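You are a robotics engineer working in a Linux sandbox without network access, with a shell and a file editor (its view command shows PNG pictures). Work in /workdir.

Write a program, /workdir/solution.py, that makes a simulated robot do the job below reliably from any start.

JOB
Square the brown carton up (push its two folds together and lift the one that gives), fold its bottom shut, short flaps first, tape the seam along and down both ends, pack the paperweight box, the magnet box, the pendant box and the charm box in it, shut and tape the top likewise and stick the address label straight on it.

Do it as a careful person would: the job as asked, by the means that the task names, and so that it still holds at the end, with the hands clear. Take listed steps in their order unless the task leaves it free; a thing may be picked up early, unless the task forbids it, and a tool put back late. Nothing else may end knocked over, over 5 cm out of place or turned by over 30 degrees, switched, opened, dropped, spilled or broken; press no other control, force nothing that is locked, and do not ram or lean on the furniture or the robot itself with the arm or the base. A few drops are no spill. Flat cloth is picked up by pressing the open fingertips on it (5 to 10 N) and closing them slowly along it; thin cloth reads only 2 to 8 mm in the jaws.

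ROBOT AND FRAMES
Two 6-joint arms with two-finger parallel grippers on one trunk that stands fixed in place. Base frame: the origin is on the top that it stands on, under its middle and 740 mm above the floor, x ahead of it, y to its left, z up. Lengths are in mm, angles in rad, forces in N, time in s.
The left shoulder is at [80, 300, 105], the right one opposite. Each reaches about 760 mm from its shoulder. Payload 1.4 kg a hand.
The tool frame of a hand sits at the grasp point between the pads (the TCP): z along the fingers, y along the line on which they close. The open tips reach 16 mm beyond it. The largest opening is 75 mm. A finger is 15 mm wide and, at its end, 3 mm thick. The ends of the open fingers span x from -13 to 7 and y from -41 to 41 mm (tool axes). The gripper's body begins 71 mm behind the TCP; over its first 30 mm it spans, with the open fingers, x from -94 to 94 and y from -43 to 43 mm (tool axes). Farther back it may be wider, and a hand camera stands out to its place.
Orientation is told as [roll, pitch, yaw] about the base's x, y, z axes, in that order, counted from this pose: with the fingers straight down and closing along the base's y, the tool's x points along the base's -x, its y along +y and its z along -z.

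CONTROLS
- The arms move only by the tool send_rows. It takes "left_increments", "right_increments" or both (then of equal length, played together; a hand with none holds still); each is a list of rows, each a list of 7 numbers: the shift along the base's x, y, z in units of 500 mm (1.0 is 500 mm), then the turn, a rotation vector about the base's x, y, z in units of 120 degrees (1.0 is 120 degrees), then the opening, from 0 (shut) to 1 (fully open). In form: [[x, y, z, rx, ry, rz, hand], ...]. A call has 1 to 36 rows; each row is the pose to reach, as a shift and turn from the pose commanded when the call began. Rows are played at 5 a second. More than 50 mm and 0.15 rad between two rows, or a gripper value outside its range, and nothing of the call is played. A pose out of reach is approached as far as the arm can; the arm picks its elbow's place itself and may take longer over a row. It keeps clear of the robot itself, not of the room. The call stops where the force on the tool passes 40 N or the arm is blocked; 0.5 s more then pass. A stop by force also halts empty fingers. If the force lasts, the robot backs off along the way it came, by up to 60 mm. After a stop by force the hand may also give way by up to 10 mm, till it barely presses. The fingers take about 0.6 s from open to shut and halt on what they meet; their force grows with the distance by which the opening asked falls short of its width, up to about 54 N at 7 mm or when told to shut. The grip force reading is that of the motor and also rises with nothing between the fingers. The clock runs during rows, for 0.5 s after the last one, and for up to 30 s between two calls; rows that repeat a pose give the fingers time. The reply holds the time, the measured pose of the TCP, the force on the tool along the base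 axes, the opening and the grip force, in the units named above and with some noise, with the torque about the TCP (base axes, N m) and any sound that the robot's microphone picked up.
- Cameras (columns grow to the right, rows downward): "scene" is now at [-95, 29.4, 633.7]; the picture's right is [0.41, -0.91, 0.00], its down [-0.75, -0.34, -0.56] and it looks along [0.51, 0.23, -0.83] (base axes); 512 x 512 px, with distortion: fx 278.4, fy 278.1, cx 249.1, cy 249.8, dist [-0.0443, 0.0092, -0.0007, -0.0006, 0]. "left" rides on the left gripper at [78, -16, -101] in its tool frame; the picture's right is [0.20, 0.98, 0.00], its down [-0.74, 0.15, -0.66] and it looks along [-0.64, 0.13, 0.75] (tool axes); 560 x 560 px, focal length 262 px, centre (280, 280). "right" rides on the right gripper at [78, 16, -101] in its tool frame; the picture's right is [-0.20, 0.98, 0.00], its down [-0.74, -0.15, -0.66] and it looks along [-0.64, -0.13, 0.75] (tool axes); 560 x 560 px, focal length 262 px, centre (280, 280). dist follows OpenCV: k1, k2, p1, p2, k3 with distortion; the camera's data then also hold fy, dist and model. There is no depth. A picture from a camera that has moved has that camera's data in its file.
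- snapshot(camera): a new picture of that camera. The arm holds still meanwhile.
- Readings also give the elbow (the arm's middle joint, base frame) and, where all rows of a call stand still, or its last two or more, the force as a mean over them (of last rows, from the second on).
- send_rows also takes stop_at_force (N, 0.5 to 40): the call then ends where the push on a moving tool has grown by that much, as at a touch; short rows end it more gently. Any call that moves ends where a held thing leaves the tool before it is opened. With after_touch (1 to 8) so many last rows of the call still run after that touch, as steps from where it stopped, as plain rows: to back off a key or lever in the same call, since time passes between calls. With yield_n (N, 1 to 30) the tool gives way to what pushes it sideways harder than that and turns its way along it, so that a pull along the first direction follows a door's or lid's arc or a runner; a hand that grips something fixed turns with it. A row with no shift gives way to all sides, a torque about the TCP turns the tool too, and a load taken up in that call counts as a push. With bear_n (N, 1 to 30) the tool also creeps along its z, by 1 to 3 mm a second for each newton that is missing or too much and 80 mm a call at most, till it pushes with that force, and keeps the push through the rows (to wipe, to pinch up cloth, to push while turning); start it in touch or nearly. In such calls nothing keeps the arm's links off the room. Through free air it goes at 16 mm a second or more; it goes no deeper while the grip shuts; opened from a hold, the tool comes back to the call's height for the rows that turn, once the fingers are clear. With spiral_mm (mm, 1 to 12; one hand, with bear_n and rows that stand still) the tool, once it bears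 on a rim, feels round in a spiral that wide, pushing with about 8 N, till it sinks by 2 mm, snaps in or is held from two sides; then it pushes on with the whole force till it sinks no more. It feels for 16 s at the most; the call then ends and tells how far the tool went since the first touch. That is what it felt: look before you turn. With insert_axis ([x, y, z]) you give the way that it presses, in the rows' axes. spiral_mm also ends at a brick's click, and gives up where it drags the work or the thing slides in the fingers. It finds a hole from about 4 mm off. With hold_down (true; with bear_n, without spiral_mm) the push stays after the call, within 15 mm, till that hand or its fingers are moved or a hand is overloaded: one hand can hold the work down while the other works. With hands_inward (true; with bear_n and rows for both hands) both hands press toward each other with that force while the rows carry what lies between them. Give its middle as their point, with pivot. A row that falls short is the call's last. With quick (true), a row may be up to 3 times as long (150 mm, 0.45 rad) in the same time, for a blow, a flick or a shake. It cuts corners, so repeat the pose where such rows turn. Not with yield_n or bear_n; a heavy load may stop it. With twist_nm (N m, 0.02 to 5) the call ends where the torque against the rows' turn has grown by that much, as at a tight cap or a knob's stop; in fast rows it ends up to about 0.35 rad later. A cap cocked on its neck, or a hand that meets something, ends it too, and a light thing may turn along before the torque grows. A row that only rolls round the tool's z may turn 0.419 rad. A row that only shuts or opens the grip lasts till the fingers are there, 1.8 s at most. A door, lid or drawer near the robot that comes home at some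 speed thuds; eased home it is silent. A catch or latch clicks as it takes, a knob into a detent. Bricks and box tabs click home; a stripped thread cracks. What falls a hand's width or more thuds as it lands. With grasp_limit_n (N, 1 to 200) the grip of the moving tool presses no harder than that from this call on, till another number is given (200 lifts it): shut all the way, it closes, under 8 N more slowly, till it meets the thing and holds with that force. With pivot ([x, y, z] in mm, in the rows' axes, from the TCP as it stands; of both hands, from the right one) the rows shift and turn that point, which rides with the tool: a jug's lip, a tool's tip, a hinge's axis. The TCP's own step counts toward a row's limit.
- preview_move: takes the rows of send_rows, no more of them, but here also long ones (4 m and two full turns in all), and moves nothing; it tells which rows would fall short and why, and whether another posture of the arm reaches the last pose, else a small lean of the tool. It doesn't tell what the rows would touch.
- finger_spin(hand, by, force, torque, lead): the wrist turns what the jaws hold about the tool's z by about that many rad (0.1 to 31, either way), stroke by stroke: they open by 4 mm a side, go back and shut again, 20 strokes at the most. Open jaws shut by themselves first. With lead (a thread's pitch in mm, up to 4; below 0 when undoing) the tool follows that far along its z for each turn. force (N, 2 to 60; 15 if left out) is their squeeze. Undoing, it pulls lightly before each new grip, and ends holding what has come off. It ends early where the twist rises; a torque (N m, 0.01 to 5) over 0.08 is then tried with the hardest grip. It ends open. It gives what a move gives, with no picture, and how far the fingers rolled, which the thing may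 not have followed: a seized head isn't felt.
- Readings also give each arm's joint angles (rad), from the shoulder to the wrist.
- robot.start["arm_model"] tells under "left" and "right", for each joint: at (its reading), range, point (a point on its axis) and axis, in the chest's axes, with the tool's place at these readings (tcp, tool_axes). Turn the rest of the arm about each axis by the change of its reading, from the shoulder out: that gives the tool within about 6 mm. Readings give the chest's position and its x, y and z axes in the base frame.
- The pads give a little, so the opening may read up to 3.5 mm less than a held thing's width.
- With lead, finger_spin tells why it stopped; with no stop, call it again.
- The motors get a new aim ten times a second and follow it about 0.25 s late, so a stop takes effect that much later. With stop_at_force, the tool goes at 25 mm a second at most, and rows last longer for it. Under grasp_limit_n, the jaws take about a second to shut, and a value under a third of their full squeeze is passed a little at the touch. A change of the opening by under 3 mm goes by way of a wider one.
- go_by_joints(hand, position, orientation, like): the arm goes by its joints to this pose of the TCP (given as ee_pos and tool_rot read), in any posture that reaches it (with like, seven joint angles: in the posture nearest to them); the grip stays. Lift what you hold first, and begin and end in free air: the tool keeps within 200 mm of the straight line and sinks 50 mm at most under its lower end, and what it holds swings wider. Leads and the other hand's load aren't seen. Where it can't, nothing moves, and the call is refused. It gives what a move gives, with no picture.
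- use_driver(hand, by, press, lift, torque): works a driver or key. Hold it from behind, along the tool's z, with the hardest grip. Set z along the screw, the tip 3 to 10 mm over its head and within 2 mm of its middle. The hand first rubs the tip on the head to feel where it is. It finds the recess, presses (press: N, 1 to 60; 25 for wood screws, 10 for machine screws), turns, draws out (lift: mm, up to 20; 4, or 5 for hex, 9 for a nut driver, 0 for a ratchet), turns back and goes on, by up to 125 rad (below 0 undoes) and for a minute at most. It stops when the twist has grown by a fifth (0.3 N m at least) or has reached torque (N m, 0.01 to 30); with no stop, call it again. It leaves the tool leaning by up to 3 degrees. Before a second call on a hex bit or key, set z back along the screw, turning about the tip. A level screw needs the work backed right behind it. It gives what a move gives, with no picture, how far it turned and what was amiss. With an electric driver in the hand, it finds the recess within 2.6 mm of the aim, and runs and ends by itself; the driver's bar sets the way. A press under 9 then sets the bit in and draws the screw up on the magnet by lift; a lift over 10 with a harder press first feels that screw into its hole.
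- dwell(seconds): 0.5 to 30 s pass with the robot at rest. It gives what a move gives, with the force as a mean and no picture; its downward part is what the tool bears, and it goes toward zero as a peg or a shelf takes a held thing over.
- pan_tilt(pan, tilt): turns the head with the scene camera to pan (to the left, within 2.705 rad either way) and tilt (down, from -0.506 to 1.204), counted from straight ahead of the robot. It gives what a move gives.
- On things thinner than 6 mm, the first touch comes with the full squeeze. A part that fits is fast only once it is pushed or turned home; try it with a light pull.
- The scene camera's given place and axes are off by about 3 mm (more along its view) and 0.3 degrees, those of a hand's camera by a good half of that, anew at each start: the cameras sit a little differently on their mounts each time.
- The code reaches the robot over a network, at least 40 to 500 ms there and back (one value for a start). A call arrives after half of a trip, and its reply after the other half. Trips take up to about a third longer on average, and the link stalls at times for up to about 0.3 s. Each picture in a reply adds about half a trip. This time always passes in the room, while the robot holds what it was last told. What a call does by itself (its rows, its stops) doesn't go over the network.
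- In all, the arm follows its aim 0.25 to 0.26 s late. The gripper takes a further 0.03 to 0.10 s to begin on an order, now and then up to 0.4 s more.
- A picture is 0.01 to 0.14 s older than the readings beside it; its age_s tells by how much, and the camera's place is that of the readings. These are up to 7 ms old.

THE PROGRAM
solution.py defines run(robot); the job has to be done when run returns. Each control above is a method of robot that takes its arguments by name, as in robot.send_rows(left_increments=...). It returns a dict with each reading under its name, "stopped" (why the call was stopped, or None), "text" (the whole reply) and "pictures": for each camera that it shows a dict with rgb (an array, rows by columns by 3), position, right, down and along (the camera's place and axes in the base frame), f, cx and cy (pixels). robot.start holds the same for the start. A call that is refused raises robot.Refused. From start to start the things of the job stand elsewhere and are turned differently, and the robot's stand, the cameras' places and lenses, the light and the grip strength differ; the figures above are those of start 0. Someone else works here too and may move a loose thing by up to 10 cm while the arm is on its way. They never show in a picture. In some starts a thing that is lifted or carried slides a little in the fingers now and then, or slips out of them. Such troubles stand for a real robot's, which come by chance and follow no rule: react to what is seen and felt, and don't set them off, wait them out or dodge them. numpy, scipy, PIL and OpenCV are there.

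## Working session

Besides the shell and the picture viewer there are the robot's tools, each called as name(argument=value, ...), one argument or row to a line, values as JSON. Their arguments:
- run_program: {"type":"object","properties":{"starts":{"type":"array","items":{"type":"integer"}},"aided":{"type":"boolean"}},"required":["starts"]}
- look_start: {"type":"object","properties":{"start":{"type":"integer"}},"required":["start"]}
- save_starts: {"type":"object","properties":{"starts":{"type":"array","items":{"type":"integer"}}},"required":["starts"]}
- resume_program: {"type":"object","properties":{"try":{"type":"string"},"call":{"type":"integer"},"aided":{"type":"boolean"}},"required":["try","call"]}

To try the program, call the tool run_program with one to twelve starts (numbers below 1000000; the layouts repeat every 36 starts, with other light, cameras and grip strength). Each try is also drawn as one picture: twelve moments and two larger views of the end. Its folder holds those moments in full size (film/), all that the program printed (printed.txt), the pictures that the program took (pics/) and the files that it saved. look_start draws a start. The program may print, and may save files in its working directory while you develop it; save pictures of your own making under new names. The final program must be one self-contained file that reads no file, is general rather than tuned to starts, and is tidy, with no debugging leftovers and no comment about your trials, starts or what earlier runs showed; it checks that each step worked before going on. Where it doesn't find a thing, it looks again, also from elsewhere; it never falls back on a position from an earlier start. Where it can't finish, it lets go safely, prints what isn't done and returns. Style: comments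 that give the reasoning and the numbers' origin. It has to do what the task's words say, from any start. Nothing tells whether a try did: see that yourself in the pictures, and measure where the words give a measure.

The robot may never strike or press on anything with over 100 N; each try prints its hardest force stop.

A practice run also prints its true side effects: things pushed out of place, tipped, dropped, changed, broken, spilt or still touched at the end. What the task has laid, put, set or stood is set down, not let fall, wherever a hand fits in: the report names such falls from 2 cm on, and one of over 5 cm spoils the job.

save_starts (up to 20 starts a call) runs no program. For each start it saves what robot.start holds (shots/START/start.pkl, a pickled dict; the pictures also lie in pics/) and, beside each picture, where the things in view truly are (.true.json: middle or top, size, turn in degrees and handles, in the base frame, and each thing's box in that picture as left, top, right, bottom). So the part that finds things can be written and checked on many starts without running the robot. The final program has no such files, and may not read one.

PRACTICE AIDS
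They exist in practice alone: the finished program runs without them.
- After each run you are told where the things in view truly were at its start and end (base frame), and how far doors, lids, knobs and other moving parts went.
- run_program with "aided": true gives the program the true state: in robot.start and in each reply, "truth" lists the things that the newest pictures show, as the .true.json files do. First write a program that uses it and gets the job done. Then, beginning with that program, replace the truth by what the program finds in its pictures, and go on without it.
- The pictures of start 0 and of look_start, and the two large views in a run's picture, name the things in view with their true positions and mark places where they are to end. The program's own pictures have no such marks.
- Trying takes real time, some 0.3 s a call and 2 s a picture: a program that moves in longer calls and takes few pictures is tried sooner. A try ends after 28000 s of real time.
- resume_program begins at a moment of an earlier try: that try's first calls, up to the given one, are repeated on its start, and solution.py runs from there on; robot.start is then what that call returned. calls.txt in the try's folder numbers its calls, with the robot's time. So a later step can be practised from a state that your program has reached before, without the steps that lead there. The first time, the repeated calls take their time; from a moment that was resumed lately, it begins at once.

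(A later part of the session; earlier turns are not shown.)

```bash
cd /workdir; ls; ls src dev; wc -l src/*.py dev/*.py; cat src/a_core.py
```

```text
dev
pics
runs
shots
solution.py
src
start0
tab.py
dev:
__pycache__
calfit.py
calfit2.py
calgun.py
calrun.py
cam.py
cloud.py
col.py
dv.py
ex1.py
ex2.py
ex3.py
ex4.py
ex5.py
ex6.py
ex7.py
f1.py
f2.py
f3.py
f4.py
f5.py
f6.py
f7.py
f8.py
f9.py
geo.py
gunfit.py
hx.py
k1.py
kin.py
lastpics.py
layouts.py
log
mo.py
mock.py
mont.py
ov.py
placed80.pkl
t1.py
t2.py
t3.py

src:
a_core.py
b_sight.py
c_things.py
   363 src/a_core.py
   319 src/b_sight.py
    92 src/c_things.py
    46 dev/calfit.py
    44 dev/calfit2.py
    24 dev/calgun.py
    38 dev/calrun.py
    29 dev/cam.py
    47 dev/cloud.py
    29 dev/col.py
    53 dev/dv.py
    60 dev/ex1.py
    83 dev/ex2.py
    73 dev/ex3.py
    82 dev/ex4.py
    17 dev/ex5.py
    67 dev/ex6.py
    84 dev/ex7.py
    20 dev/f1.py
    24 dev/f2.py
    20 dev/f3.py
    16 dev/f4.py
    26 dev/f5.py
    24 dev/f6.py
    15 dev/f7.py
    14 dev/f8.py
    11 dev/f9.py
    16 dev/geo.py
    23 dev/gunfit.py
    34 dev/hx.py
    20 dev/k1.py
    59 dev/kin.py
     9 dev/lastpics.py
    23 dev/layouts.py
   111 dev/mo.py
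    27 dev/mock.py
    17 dev/mont.py
    20 dev/ov.py
     6 dev/t1.py
    15 dev/t2.py
    27 dev/t3.py
  2127 total
import numpy as np
import cv2
from scipy import ndimage, optimize
from scipy.spatial.transform import Rotation

# ---------------------------------------------------------------- geometry (mm, rad, N)

HANDS = ('left', 'right')
X, Y, UP = np.eye(3)
DEG = np.pi / 180
POINTING_DOWN = np.diag([-1., 1., -1.])     # the tool's axes at roll = pitch = yaw = 0


class Trouble(Exception):
    """A step didn't work."""


def vec(*a):
    return np.array(a, float)


def norm(v):
    return float(np.linalg.norm(v))


def unit(v):
    return np.asarray(v, float) / norm(v)


def heading(a):
    return vec(np.cos(a), np.sin(a), 0)


def angle_of(v):
    return float(np.arctan2(v[1], v[0]))


def wrap(a, period=2 * np.pi):
    return (a + period / 2) % period - period / 2


def turn(v):
    """Rotation matrix of a rotation vector."""
    return cv2.Rodrigues(np.asarray(v, float))[0]


def turn_of(R):
    return Rotation.from_matrix(R).as_rotvec()


def frame(z, x):
    """Axes with this z, and with x as near to the given one as can be."""
    z = unit(z)
    x = unit(x - z * (z @ x))
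    return np.column_stack([x, np.cross(z, x), z])


def down(yaw, lean=0., toward=None):
    """Fingers down and closing across yaw, the tips leaning out toward a heading (yaw unless given)."""
    toward = yaw if toward is None else toward
    return turn(-lean * heading(toward + np.pi / 2)) @ turn(yaw * UP) @ POINTING_DOWN


# ---------------------------------------------------------------- the arms

# Link lengths and joint ranges are those of robot.start["arm_model"], with both arms in one sign convention.
NOMINAL_BASE = {'left': vec(60, 300, 105), 'right': vec(60, -300, 105)}
BASE = dict(NOMINAL_BASE)
UPPER_ARM, FOREARM, FOREARM_BEND, WRIST = 264., 252.2, 0.2402, 74.
TCP_FROM_WRIST = vec(44, 0, 166.2)
LOW = vec(-2.583, -1.536, 0.035, -1.536, -1.536, -2.059)
HIGH = vec(2.583, 2.059, 3.054, 1.536, 1.536, 2.059)
STIFFNESS = vec(80, 80, 80, 10, 10, 10) * 1000      # N mm per rad: joint lag against the torque read
TIP = vec(0, 0, 16)                                 # the fingertips in the tool frame


def chain(hand, q):
    """TCP, tool axes, and a point on and the axis of each joint."""
    A = turn(q[0] * UP)
    shoulder = BASE[hand] + 20 * A[:, 0]
    elbow = shoulder + A @ turn(q[1] * Y) @ UP * UPPER_ARM
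    pitch = elbow + A @ turn((q[1] + q[2] - FOREARM_BEND) * Y) @ UP * FOREARM
    H = A @ turn((q[1] + q[2] + q[3]) * Y)
    wrist = pitch + WRIST * H[:, 2]
    R = H @ turn(q[4] * X) @ turn(q[5] * UP)
    points = np.array([BASE[hand], shoulder, elbow, pitch, wrist, wrist])
    axes = np.array([UP, A[:, 1], A[:, 1], A[:, 1], H[:, 0], R[:, 2]])
    return wrist + R @ TCP_FROM_WRIST, R, points, axes


def joints_for(hand, p, R):
    """The joint angles for a pose, and how far they are from the ends of their ranges (below 0: out of reach)."""
    d = p - R @ TCP_FROM_WRIST - BASE[hand]
    yaw = angle_of(d)
    M = turn(-yaw * UP) @ R
    pitch = (np.arctan2(M[0, 2], M[2, 2]) + np.pi / 4) % (2 * np.pi) - np.pi / 4
    out, up = np.hypot(d[0], d[1]) - 20 - WRIST * np.sin(pitch), d[2] - WRIST * np.cos(pitch)
    span = np.hypot(out, up)
    bend = np.arccos(np.clip((span ** 2 - UPPER_ARM ** 2 - FOREARM ** 2) / (2 * UPPER_ARM * FOREARM), -1, 1))
    shoulder = np.arctan2(out, up) - np.arctan2(FOREARM * np.sin(bend), UPPER_ARM + FOREARM * np.cos(bend))
    elbow = bend + FOREARM_BEND
    q = vec(yaw, shoulder, elbow, pitch - shoulder - elbow, np.arcsin(np.clip(-M[1, 2], -1, 1)),
            np.arctan2(M[1, 0], M[1, 1]))
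    return q, min((q - LOW).min(), (HIGH - q).min(), (UPPER_ARM + FOREARM - span) / 100)


def reach(hand, aim):
    """joints_for an aim. High up or far out, the wrist can't bend enough for the fingers to point down: they then
    lean outward about the aim's point, till the wrist has 0.1 rad to spare."""
    R = aim.R
    for _ in range(30):
        q, margin = joints_for(hand, aim.p - R @ aim.at, R)
        over = q[3] - (HIGH[3] - .1)
        if over < .001:
            break
        R = turn(-min(.4 * over, .06) * heading(q[0] + np.pi / 2)) @ R
    return q, margin


def torques(hand, q, force, at):
    """Joint torques with which the arm pushes with force at a point of the tool."""
    p, R, points, axes = chain(hand, q)
    return np.cross(axes, p + R @ at - points) @ force


def bearing(hand, p):
    return angle_of(p - BASE[hand])


class Aim:
    """Where a point of the tool (the fingertips unless given) is to be, the tool's axes, the opening in mm (None:
    as it is) and the force with which that point is to push there."""

    def __init__(self, p, R, gap=None, push=(0, 0, 0), at=TIP):
        self.p, self.R, self.gap, self.push, self.at = np.array(p, float), R, gap, np.array(push, float), at

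    def but(self, shift=0., **changes):
        a = Aim(self.p + shift, self.R, self.gap, self.push, self.at)
        a.__dict__.update(changes)
        return a

    def back(self, by):
        """The same, drawn back along the fingers and not pushing."""
        return self.but(-by * self.R[:, 2], push=np.zeros(3))


# Balls (x, y, z, radius) that cover a finger and the rest of the hand, in the tool frame, and the camera's mast.
# The sizes are those of the robot's own parts as its cameras show them.
FINGER_BALLS = np.array([(-2, 2, 7, 9), (-8, 3, -12, 15), (-18, 4, -38, 24), (-55, 2, -47, 19), (-80, 2, -54, 13)], float)
HAND_BALLS = np.array([(x, y, -77, 24) for x in (-10, -44, -77) for y in (-25, 25)]
                      + [(-44, 0, -120, 34), (-44, 0, -166, 36), (25, 0, -118, 12), (52, 0, -113, 17)], float)
CAMERA_BALL = {'left': vec(86, -17, -111, 22), 'right': vec(86, 17, -111, 22)}
MAST_BALLS = np.array([(0, 0, 30, 52), (0, 0, 90, 48), (-130, 0, 640, 90)]
                      + [(-160 * t, 0, 130 + 490 * t, 24) for t in np.linspace(0, 1, 14)])
ARM_BALLS = 16      # the last balls of Arms.balls: from the wrist's motor back to the foot


def gaps_between(A, B):
    return np.linalg.norm(A[:, None, :3] - B[None, :, :3], axis=2) - A[:, None, 3] - B[None, :, 3]


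class Block:
    """An upright box to keep clear of: its middle on the table, heading, length, width and height."""

    def __init__(self, middle, yaw, *size):
        self.middle, self.R, self.half = vec(*middle[:2], size[2] / 2), turn(yaw * UP), vec(*size) / 2

    def gaps(self, balls):
        d = np.abs((balls[:, :3] - self.middle) @ self.R) - self.half
        return np.linalg.norm(np.maximum(d, 0), axis=1) + np.minimum(d.max(1), 0) - balls[:, 3]


class Arms:
    """Moves both arms. The joints are springs of known stiffness, so a force is had by commanding the joints
    beyond the pose by torque / stiffness, and a surface is felt by how far the tool stays behind. All angles kept
    here are true ones: the reading plus that joint's offset."""

    def __init__(self, robot):
        self.robot, self.reply = robot, robot.start
        BASE.update(NOMINAL_BASE)
        self.offset = {h: np.zeros(6) for h in HANDS}
        self.shift = {h: np.zeros(3) for h in HANDS}
        self.sent = {h: self.joints(h) for h in HANDS}
        self.aim = {h: Aim(self.point(h), self.axes(h), 75.) for h in HANDS}
        self.load = dict.fromkeys(HANDS)            # weight of a held tool and where in the tool frame it acts
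        self.held = dict.fromkeys(HANDS, np.zeros((0, 4)))      # balls that cover what the hand holds
        self.blocks = {}

    def call(self, name, **arguments):
        self.reply = getattr(self.robot, name)(**arguments)
        return self.reply

    def joints(self, hand):
        R = Rotation.from_euler('xyz', self.reply[hand + '_tool_rot']).as_matrix() @ POINTING_DOWN
        return joints_for(hand, self.reply[hand + '_ee_pos'] + self.shift[hand], R)[0] + self.offset[hand]

    def axes(self, hand):
        return chain(hand, self.joints(hand))[1]

    def point(self, hand, at=TIP):
        p, R = chain(hand, self.joints(hand))[:2]
        return p + R @ at

    def gap(self, hand):
        return self.reply[hand + '_gripper_width']

    def force(self, hand):
        return np.array(self.reply[hand + '_ft_force'])

    def set_offset(self, hand, offset, shift):
        self.shift[hand], BASE[hand] = shift, NOMINAL_BASE[hand] + shift
        self.sent[hand] = self.sent[hand] + offset - self.offset[hand]
        self.offset[hand] = offset
        self.aim[hand] = Aim(*chain(hand, self.sent[hand])[:2], self.aim[hand].gap, at=0 * X)

    def command(self, hand, aim):
        q, margin = reach(hand, aim)
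        if margin < -0.1:
            raise Trouble(f'the {hand} hand cannot reach {aim.p.round()} {q.round(2)}')
        torque = torques(hand, q, aim.push, aim.at)
        if self.load[hand]:
            torque = torque + torques(hand, q, self.load[hand][0] * UP, self.load[hand][1])
        return np.clip(q + torque / STIFFNESS, LOW + .02 + self.offset[hand], HIGH - .02 + self.offset[hand])

    def between(self, hand, start, q0, end, t, by_joints):
        if by_joints:
            return q0 + t * (self.command(hand, end) - q0)
        p0 = start.p + start.R @ (end.at - start.at)
        R = turn(t * turn_of(end.R @ start.R.T)) @ start.R
        aim = Aim(p0 + t * (end.p - p0), R, None, start.push + t * (end.push - start.push), end.at)
        return self.command(hand, aim) + (1 - t) * (q0 - self.command(hand, start))     # a change of load fades in

    def move(self, left=None, right=None, speed=150., spin=.65, by_joints=False, rest=0):
        """Takes each hand through an aim or a list of aims; the two lists are kept in step. Speeds are per
        second; rest is a number of rows for which the last pose is kept."""
        ways = {h: w if isinstance(w, list) else [w] for h, w in zip(HANDS, (left, right)) if w is not None}
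        rows, last = {h: [] for h in ways}, dict(self.sent)
        for i in range(max(map(len, ways.values()))):
            ends = {h: w[min(i, len(w) - 1)] for h, w in ways.items()}
            ends = {h: a if a.gap is not None else a.but(gap=self.aim[h].gap) for h, a in ends.items()}
            count = 1
            while True:
                part = {h: [self.between(h, self.aim[h], last[h], ends[h], (k + 1) / count, by_joints)
                            for k in range(count)] for h in ways}
                over = max(self.excess(h, [last[h]] + part[h], speed, spin) for h in ways)
                if over <= 1:
                    break
                if count > 150:
                    raise Trouble('the way to a pose passes a twist of the wrist')
                count = max(count + 1, int(np.ceil(count * over)))
            for h in ways:
                gaps = np.linspace(self.aim[h].gap, ends[h].gap, count + 1)[1:]
                rows[h] += zip(part[h], gaps)
                self.aim[h], last[h] = ends[h], part[h][-1]
        self.play({h: r + r[-1:] * rest for h, r in rows.items()})

    def as_read(self, hand, q):
        p, R = chain(hand, q - self.offset[hand])[:2]
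        return p - self.shift[hand], R

    def excess(self, hand, qs, speed, spin):
        """The longest of these rows, in parts of what is allowed (five rows a second, 50 mm and 0.15 rad at most)."""
        poses = [self.as_read(hand, q) for q in qs]
        return max(max(norm(b[0] - a[0]) / min(speed / 5, 49), norm(turn_of(b[1] @ a[1].T)) / min(spin / 5, .148))
                   for a, b in zip(poses, poses[1:]))

    def play(self, rows):
        for first in range(0, len(next(iter(rows.values()))), 36):
            arguments = {}
            for h, r in rows.items():
                p0, R0 = self.as_read(h, self.sent[h])
                arguments[h + '_increments'] = [
                    [*((p - p0) / 500).tolist(), *(turn_of(R @ R0.T) / (120 * DEG)).tolist(), float(gap / 75)]
                    for (p, R), gap in ((self.as_read(h, q), gap) for q, gap in r[first:first + 36])]
                self.sent[h] = r[first:first + 36][-1][0]
            reply = self.call('send_rows', **arguments)
            if reply['stopped'] or 'out of reach' in reply['text']:
                why = reply['stopped'] or next(s for s in reply['text'].split('\n') if 'out of reach' in s)
                for h in rows:
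                    self.relax(h)
                raise Trouble(f'a move ended early ({why})')

    def relax(self, hand):
        """After a call that ended early, makes the commanded pose a known one again: where the hand is."""
        self.aim[hand] = Aim(self.point(hand), self.axes(hand), self.aim[hand].gap)
        self.sent[hand] = self.command(hand, self.aim[hand])
        p, R = self.as_read(hand, self.sent[hand])
        try:
            self.call('go_by_joints', hand=hand, position=p.tolist(),
                      orientation=Rotation.from_matrix(R @ POINTING_DOWN).as_euler('xyz').tolist())
        except self.robot.Refused:
            self.sent[hand] = self.joints(hand)

    def grip(self, hand, gap):
        self.move(**{hand: self.aim[hand].but(gap=gap)}, rest=3)

    def balls(self, hand, q, gap=None):
        """Balls that cover the arm and what it holds."""
        p, R, (foot, shoulder, elbow, pitch, wrist, _), axes = chain(hand, q)
        finger = FINGER_BALLS + vec(0, (self.aim[hand].gap if gap is None else gap) / 2, 0, 0)
        tool = np.vstack([self.held[hand], finger, finger * vec(1, -1, 1, 1), HAND_BALLS, CAMERA_BALL[hand]])
        forearm = turn(FOREARM_BEND * axes[1]) @ (pitch - elbow) * np.cos(FOREARM_BEND)     # it is set off the elbow
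        arm = [(*(wrist - 58 * axes[4]), 44), (*((pitch + wrist) / 2 - 40 * axes[4]), 38), (*pitch, 40)]
        arm += [(*(pitch - t * forearm), 34) for t in (.17, .34, .5, .67, .84)] + [(*(pitch - forearm), 46), (*elbow, 46)]
        arm += [(*(elbow + t * (shoulder - elbow)), 36) for t in (.2, .4, .6, .8, 1)] + [(*(foot - 55 * UP), 46)]
        return np.vstack([np.c_[p + tool[:, :3] @ R.T, tool[:, 3]], arm])

    def clearances(self, hand, q, fixed, gap=None):
        """Gaps to the table, to what stands behind the robot, to fixed balls, to the arm itself, to the space over
        the arm's foot (where a pose no longer fixes the posture) and to each block."""
        B = self.balls(hand, q, gap)
        out = (chain(hand, q)[2][4] - BASE[hand]) @ heading(q[0])
        return vec((B[:-3, 2] - B[:-3, 3]).min(), (B[:, 0] - B[:, 3]).min() + 170, gaps_between(B, fixed).min(),
                   gaps_between(B[:-ARM_BALLS], B[-7:]).min(), out - 130,
                   *(k.gaps(B[:-2]).min() for k in self.blocks.values()))

    def fixed_balls(self, hand):
        other = HANDS[hand == 'left']
        return np.vstack([MAST_BALLS, self.balls(other, self.joints(other))])

    def route(self, hand, aim):
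        """Joint angles through which the arm gets to an aim, 25 mm clear of everything (less only of what it is
        nearer to at the start or the end): straight, or else by the shortest of random detours."""
        start, end, fixed = self.sent[hand], self.command(hand, aim), self.fixed_balls(hand)
        gap = max(self.aim[hand].gap, aim.gap or 0)
        at_end = self.clearances(hand, end, fixed, gap)
        if at_end[2] < 3:
            raise Trouble(f'the {hand} hand has no room at {aim.p.round()}')
        need = np.minimum(25, np.minimum(self.clearances(hand, start, fixed, gap), at_end) - 2)
        lever = vec(500, 500, 400, 250, 200, 150)       # mm that a part of the hand moves per rad of each joint

        def length(way):
            return sum(norm((b - a) * lever) for a, b in zip(way, way[1:]))

        def free(a, b):
            steps = int(length([a, b]) / 20) + 2
            order = sorted(range(1, steps + 1), key=lambda k: -(k & -k))        # coarse ones first
            return all((self.clearances(hand, a + (b - a) * k / steps, fixed, gap) >= need).all() for k in order)

        if free(start, end):
            return []
        chance = np.random.default_rng(0)
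        for spread, count in ((100, 1), (200, 1), (120, 2), (250, 2), (400, 2)):
            ways = [[start, *(np.clip(start + (end - start) * t + chance.normal(size=6) * spread / lever,
                                      LOW + .12, HIGH - .12) for t in ((chance.random(),), (0, 1))[count - 1]), end]
                    for _ in range(250)]
            for way in sorted(ways, key=length):
                if all(free(a, b) for a, b in zip(way, way[1:])):
                    return way[1:-1]
        raise Trouble(f'there is no free way for the {hand} hand to {aim.p.round()}')

    def travel(self, **aims):
        """Takes the hands to these aims round whatever is in the way, one after the other."""
        order = list(aims)
        try:
            detour = self.route(order[0], aims[order[0]])
        except Trouble:
            order.reverse()
            detour = self.route(order[0], aims[order[0]])
        for h in order:
            detour = detour if h == order[0] else self.route(h, aims[h])
            self.move(**{h: [Aim(*chain(h, q)[:2], at=0 * X) for q in detour] + [aims[h]]},
                      by_joints=True, speed=230, spin=.73)
```

```bash
cd /workdir; cat src/b_sight.py
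```

```text
# ---------------------------------------------------------------- pictures

# A pixel's tint is log(red / green), log(blue / green), each less that of the table top in the same camera, which
# takes out the light and the camera's cast. A colour is a direction of tint in degrees, a tolerance, and the least
# and greatest strength; the least is about half that of the pure colour, so an outline falls where the edge is.
COLOURS = {'card': (-52, 20, .22, 9), 'wood': (-57, 25, .135, .31), 'floor': (-45, 40, .06, .16),
           'red': (-3, 17, .35, 9), 'roll': (-50, 24, .2, 9), 'paperweight box': (175, 35, .27, 9),
           'magnet box': (-32, 12, .42, 9), 'pendant box': (-97, 22, .33, 9), 'charm box': (105, 35, .24, 9)}
GOODS = tuple(name for name in COLOURS if name.endswith('box'))
CIRCLE = np.array([heading(a) for a in np.arange(20) * np.pi / 10])


class Picture:
    """A picture with its camera's place; balls cover the robot as it stood."""

    def __init__(self, camera, data, balls):
        self.camera, self.balls = camera, balls
        self.log = np.log(cv2.GaussianBlur(data['rgb'].astype(np.float32), (0, 0), .6) + 4)
        self.given = np.array(data['position']), frame(data['along'], np.array(data['right']))
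        self.position, self.axes = self.given
        self.focal, self.centre = vec(data['f'], data.get('fy', data['f'])), vec(data['cx'], data['cy'])
        self.distortion = np.array(data.get('dist', np.zeros(5)))
        self.table = np.zeros(3, np.float32)        # the table top's log colour

    def distorted(self, u):
        k1, k2, p1, p2, k3 = self.distortion
        x, y, r = u[..., :1], u[..., 1:], np.minimum((u * u).sum(-1, keepdims=True), 4)
        return u * (1 + r * (k1 + r * (k2 + r * k3)) + 2 * (p1 * y + p2 * x)) + r * vec(p2, p1)

    def pixels(self, points):
        d = (points - self.position) @ self.axes
        return self.centre + self.focal * self.distorted(np.clip(d[..., :2] / np.maximum(d[..., 2:], 1e-3), -4, 4))

    def onto(self, pixels, z):
        """Where the rays of these pixels come down to the height z (far off if they don't)."""
        seen = u = ((pixels - self.centre) / self.focal).reshape(-1, 2)
        for _ in range(4):
            u = u + seen - self.distorted(u)
        rays = np.c_[u, np.ones(len(u))] @ self.axes.T
        return self.position + rays * (self.position[2] - z) / np.maximum(-rays[:, 2:], 1e-3)

    def sample(self, image, points):
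        """The image's values at a grid of points; 0 where they are out of view."""
        u = (self.pixels(points) - .5).astype(np.float32)
        return cv2.remap(image.astype(np.float32), u[..., 0], u[..., 1], cv2.INTER_LINEAR)

    def mask(self, colour):
        """How far each pixel, from 0 to 1, is of a colour."""
        log = self.log - self.table
        red, blue, light = log[..., 0] - log[..., 1], log[..., 2] - log[..., 1], log[..., 1]
        strength = np.hypot(red, blue)
        if colour == 'table':
            return ((strength < .06) & (abs(light) < .4)).astype(np.float32)
        if colour == 'dark':
            return ((strength < .25) & (light < -.5)).astype(np.float32)
        if colour == 'white':       # paper is lighter than the table by 0.25 and bluer by 0.04; its print is closed over
            white = (strength < .15) & (light + 2 * blue > .17)
            return cv2.morphologyEx(white.astype(np.float32), cv2.MORPH_CLOSE, np.ones((3, 3)))
        hue, tolerance, least, most = COLOURS[colour]
        right = (abs(wrap(np.arctan2(blue, red) - hue * DEG)) < tolerance * DEG) & (strength < most)
        mask = right * np.clip((strength / least - .75) * 2, 0, 1)
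        return np.maximum(mask, holes(mask)) if colour in GOODS else mask       # the emblem is part of its box

    def cover(self, parts):
        """The pixels that these convex parts cover."""
        image = np.zeros(self.log.shape[:2], np.uint8)
        for part in parts:
            if ((part - self.position) @ self.axes[:, 2]).min() > 5:
                cv2.fillConvexPoly(image, cv2.convexHull(self.pixels(part).astype(np.int32)), 1)
        return image

    def robot(self):
        """The pixels that the robot may hide; what rides with the camera needs no margin."""
        away = np.linalg.norm(self.balls[:, :3] - self.position, axis=1)
        return self.cover(b[:3] + (b[3] + 8 * (d > 180)) * CIRCLE @ frame(b[:3] - self.position, vec(.3, .5, .8)).T
                          for b, d in zip(self.balls, away) if d > b[3] + 20)


def holes(mask):
    return ndimage.binary_fill_holes(mask > .5) & (mask <= .5)


def grid(x0, x1, y0, y1, z, cell):
    """Points on a level plane, x by rows and y by columns."""
    x, y = np.meshgrid(np.arange(x0, x1, cell), np.arange(y0, y1, cell), indexing='ij')
    return np.dstack([x, y, 0 * x + z])


def slab(middle, yaw, length, width, z0, z1):
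    """The corners of an upright box."""
    corners = np.array([(x * length / 2, y * width / 2, z) for x in (-1, 1) for y in (-1, 1) for z in (z0, z1)])
    return vec(*middle[:2], 0) + corners @ turn(yaw * UP).T


class View:
    """The surroundings of a shape in one picture, in cells of about cell mm, for comparing outlines."""

    def __init__(self, picture, mask, hidden, parts, cell):
        self.picture, points = picture, np.vstack(parts)
        per_mm = picture.focal[0] / norm(points.mean(0) - picture.position)
        u, margin = picture.pixels(points), (12 + 5 * cell) * per_mm
        self.corner = np.clip(u.min(0) - margin, 0, mask.shape[0] - 8).astype(int)
        end = np.clip(u.max(0) + margin, self.corner + 8, mask.shape[0]).astype(int)
        self.size = np.maximum((end - self.corner) / max(cell * per_mm, 1), 4).astype(int)
        self.scale = self.size / (end - self.corner)
        window = np.s_[self.corner[1]:end[1], self.corner[0]:end[0]]
        self.mask, self.known = (cv2.resize(a[window].astype(np.float32), tuple(self.size), interpolation=cv2.INTER_AREA)
                                 for a in (mask, np.maximum(1 - hidden, mask)))

    def draw(self, parts):
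        image = np.zeros(4 * self.size[::-1], np.uint8)         # four times as fine, for parts of a cell
        for part in parts:
            u = (self.picture.pixels(part) - self.corner) * self.scale * 4 - .5
            cv2.fillConvexPoly(image, cv2.convexHull((u * 16).astype(np.int32)), 255, shift=4)
        return cv2.resize(image, tuple(self.size), interpolation=cv2.INTER_AREA) / np.float32(255)

    def misfit(self, parts):
        return cv2.GaussianBlur(self.draw(parts) * self.known - self.mask, (0, 0), 1.1).ravel()

    def overlap(self, parts):
        """Cells that both the shape and the colour cover, and those that either does near the shape."""
        drawn = self.draw(parts)
        near = cv2.dilate(drawn, np.ones((9, 9))) > 0
        return vec(np.minimum(drawn * self.known, self.mask).sum(), np.maximum(drawn * self.known, self.mask)[near].sum())


def fit(pictures, colour, shape, guess, steps, others=(), cells=(12, 5, 2)):
    """The numbers for which shape(numbers), a list of convex parts, best covers a colour, and the share of overlap.
    Each of steps moves the outline by about 1 mm. The robot and the other parts given may hide some of it."""
    x, steps = np.array(guess, float), np.array(steps, float)
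    layers = [(p, p.mask(colour) * (1 - p.cover(others)), p.robot() | p.cover(others)) for p in pictures]
    for cell in cells:
        for _ in range(10):
            views = [View(*layer, shape(x), cell) for layer in layers]

            def misfit(at):
                parts = shape(at)
                return np.concatenate([v.misfit(parts) for v in views])

            now = misfit(x)
            slopes = np.column_stack([misfit(x + d / 2) - misfit(x - d / 2) for d in np.diag(steps * cell)])
            change = np.clip(np.linalg.solve(slopes.T @ slopes + .15 * np.eye(len(x)), -slopes.T @ now), -2.5, 2.5)
            x += change * steps * cell
            if abs(change).max() < .12:
                break
    both, either = sum(v.overlap(shape(x)) for v in views)
    return x, both / (either + 10)


def search(pictures, z, layers, within):
    """The place and heading at which patterns, drawn round the origin, best match their colours at the height z.
    Layers holds for each colour its convex parts and those that cover them."""
    cell, half = 5, 48
    points, maps = grid(*within, z, cell), []
    for colour, _, _ in layers:
        masks = [(p, p.mask(colour)) for p in pictures]
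        votes = sum(p.sample(2 * m - np.maximum(1 - p.robot(), m), points) for p, m in masks)
        maps.append(np.pad(np.clip(votes, -1, 1), half))
    best = -np.inf, None
    for yaw in np.arange(60) * np.pi / 30:
        score = 0
        for votes, (_, parts, covers) in zip(maps, layers):
            pattern = np.zeros((2 * half + 1,) * 2, np.float32)
            for part, value in [(p, 1) for p in parts] + [(p, 0) for p in covers]:
                u = (part @ turn(yaw * UP).T)[:, 1::-1] / cell + half
                cv2.fillConvexPoly(pattern, cv2.convexHull(u.round().astype(np.int32)), value)
            rim = cv2.dilate(pattern, np.ones((7, 7))) - pattern        # there the colour must end
            score = score + cv2.matchTemplate(votes, pattern - rim / 2, cv2.TM_CCORR) / pattern.sum()
        if score.max() > best[0]:
            best = score.max(), vec(*points[np.unravel_index(score.argmax(), score.shape)][:2], yaw)
    return best[1]


# ---------------------------------------------------------------- the cameras, and the arms' true place

LANDMARK_HEIGHT = {**dict.fromkeys(GOODS, 48), 'hub': 54}


def landmarks(picture):
    """The pixels of the goods' emblems and of the tape roll's hub. Each is a hole in another colour, and so is
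    wholly in view if it is found at all. Its middle is taken on its own level, not in the slanted picture."""
    found = {}
    for name, z in LANDMARK_HEIGHT.items():
        hue, tolerance, least, _ = COLOURS['roll' if name == 'hub' else name]
        log = picture.log - picture.table
        red, blue = log[..., 0] - log[..., 1], log[..., 2] - log[..., 1]
        outer = (abs(wrap(np.arctan2(blue, red) - hue * DEG)) < tolerance * DEG) & (np.hypot(red, blue) > least)
        inner = picture.mask('red') > .5 if name == 'hub' else (np.hypot(red, blue) < .2) & (log[..., 1] > 0)
        labels, _ = ndimage.label(holes(outer))
        for k, window in enumerate(ndimage.find_objects(labels), 1):
            hole = labels[window] == k
            if hole.sum() < 12 or inner[window][hole].mean() < .4:
                continue
            points = picture.onto(np.argwhere(hole)[:, ::-1] + vec(window[1].start, window[0].start) + .5, z)
            depth = (points - picture.position) @ picture.axes[:, 2]
            area = depth ** 3 / picture.focal.prod() / (picture.position[2] - z)        # of each pixel, on that level
            middle = area @ points / area.sum()
            usual = 4400 if name == 'hub' else 650      # mm2: a disc 75 mm across; a star or a round figure
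            if abs(np.log(area.sum() / usual)) < (.4 if name == 'hub' else 1.1) and middle[0] > 20 and depth.max() < 1200:
                found[name] = picture.pixels(middle)
    return found


class Eyes:
    """Takes pictures, and finds how far the cameras and the joints are from where they are read."""

    def __init__(self, arms):
        self.arms, self.pan = arms, None
        self.error = {c: np.zeros(6) for c in ('scene', *HANDS)}        # shift and turn of each camera on its mount
        self.tables = {c: [] for c in self.error}
        self.mount = {}
        for h in HANDS:
            p, R = chain(h, arms.joints(h))[:2]
            position, axes = Picture(h, arms.reply['pictures'][h], None).given
            self.mount[h] = (position - p) @ R, R.T @ axes

    def turn_head(self, pan):
        if pan != self.pan:
            self.arms.call('pan_tilt', pan=float(pan), tilt=.95)        # that tilt looks at the middle of the table
            self.pan = pan

    def look(self, camera):
        data = self.arms.robot.snapshot(camera=camera)['pictures'][camera]
        picture = Picture(camera, data, np.vstack([self.arms.balls(h, self.arms.joints(h)) for h in HANDS]))
        if camera in HANDS:
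            R = picture.axes @ self.mount[camera][1].T
            picture.joints = joints_for(camera, picture.position - R @ self.mount[camera][0] + self.arms.shift[camera], R)[0]
        self.place(picture)
        points = grid(-40, 380, -340, 340, 0, 6)        # the arms stand on the table, so it spans this much
        seen = picture.sample(picture.log, points)[picture.sample(1 - picture.robot(), points) > .99]
        grey = seen[(np.hypot(*(seen[:, ::2] - seen[:, 1:2]).T) < .18) & (seen[:, 1] > 4.4)]
        if len(grey) > 250:
            self.tables[camera].append(np.median(grey, 0))
        picture.table = np.median(self.tables[camera] or self.tables['scene'], 0)
        return picture

    def place(self, picture, error=None, offset=None, shift=0.):
        """Sets a picture's camera where it truly was."""
        error = self.error[picture.camera] if error is None else error
        position, axes = picture.given
        if picture.camera in HANDS:
            offset = self.arms.offset[picture.camera] if offset is None else offset
            p, R = chain(picture.camera, picture.joints + offset)[:2]
            position, axes = p + shift + R @ self.mount[picture.camera][0], R @ self.mount[picture.camera][1]
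        picture.position, picture.axes = position + axes @ error[:3], axes @ turn(error[3:])

    def look_round(self):
        pictures = []
        for pan in (-.75, .75, 0):
            self.turn_head(pan)
            pictures.append(self.look('scene'))
        return pictures

    def viewpoints(self, hand, target, count, chance):
        """Poses, as unlike as chance makes them, in which a hand's camera sees a target beyond the fingertips."""
        arms, found = self.arms, []
        sight = frame(vec(-.35, 0, .94), X)             # in the tool frame: the upper half of the picture
        nearest = max(170, norm(target - BASE[hand]) - 480)
        fixed = arms.fixed_balls(hand)
        for _ in range(4000):
            toward = unit(chance.normal(size=3) - 1.2 * UP)
            aim = Aim(target - toward * chance.uniform(nearest, nearest + 170),
                      frame(toward, chance.normal(size=3)) @ sight.T, 75., at=self.mount[hand][0])
            q, margin = joints_for(hand, aim.p - aim.R @ aim.at, aim.R)
            if toward[2] < -.4 and margin > .12 and aim.p[2] < 480 and arms.clearances(hand, q, fixed, 75).min() > 30:
                found.append((q, aim))
                if len(found) == count:
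                    break
        return found

    def tour(self, hand, targets):
        """Pictures of the targets from many postures of an arm, the nearer target twice as often."""
        arms, chance, pictures = self.arms, np.random.default_rng(1), []
        near, far = sorted(targets, key=lambda t: norm(t - BASE[hand] * vec(1, .4, 1)))
        poses = self.viewpoints(hand, near, 9, chance) + self.viewpoints(hand, far, 5, chance)
        while poses:
            poses.sort(key=lambda pose: norm((pose[0] - arms.sent[hand]) * vec(3, 2, 2, 1, 1, 1)))
            try:
                arms.travel(**{hand: poses.pop(0)[1]})
            except Trouble:
                continue
            pictures.append(self.look(hand))
        return pictures

    def adjust(self, pictures, home):
        """Fits the landmarks' places, the cameras' errors, the joints' offsets and a shift of each arm's foot to
        the pictures; returns the median miss in pixels. Each unknown is counted in its usual size: 3 mm and 0.3
        degrees for the head's camera, half that for a hand's, 0.7 degrees for the big joints and 2 for the wrist's.
        At the home posture the readings are true to 3 mm along the table, which ties the shift to the offsets."""
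        seen = [(p, landmarks(p)) for p in pictures]
        rough = {n: np.median([p.onto(f[n], z)[0] for p, f in seen if n in f], 0)
                 for n, z in LANDMARK_HEIGHT.items() if any(n in f for _, f in seen)}
        seen = [(p, {n: u for n, u in f.items() if norm(p.onto(u, rough[n][2])[0] - rough[n]) < 130}) for p, f in seen]
        camera_size, joint_size = vec(3, 3, 3, .3 * DEG, .3 * DEG, .3 * DEG), vec(.7, .7, .7, 2, 2, 2) * DEG

        def unpack(x):
            errors = {'scene': (x[:6] * camera_size,)}
            for h, y in zip(HANDS, (x[6:21], x[21:36])):
                moved = chain(h, home[h] + y[6:12] * joint_size)[0] - chain(h, home[h])[0]
                errors[h] = y[:6] * camera_size * .6, y[6:12] * joint_size, (3 * y[12:] - moved) * vec(1, 1, 0) + y[14] * UP
            return errors, {n: p + d * vec(100, 100, 1) for (n, p), d in zip(rough.items(), x[36:].reshape(-1, 3))}

        def misses(x):
            errors, places = unpack(x)
            for p, _ in seen:
                self.place(p, *errors[p.camera])
            return np.concatenate([p.pixels(places[n]) - u for p, f in seen for n, u in f.items()])

        x = np.zeros(36 + 3 * len(rough))
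        for trusted in (30, 6, 2):      # pixels; a greater miss, as of a thing moved meanwhile, counts ever less
            x = optimize.least_squares(lambda x: np.r_[trusted * np.arctan(misses(x) / trusted) / 1.2, x], x,
                                       max_nfev=12, ftol=1e-3).x
        miss, errors = np.median(abs(misses(x))), unpack(x)[0]
        self.error = {c: e[0] for c, e in errors.items()}
        for h in HANDS:
            self.arms.set_offset(h, *errors[h][1:])
        return miss
```

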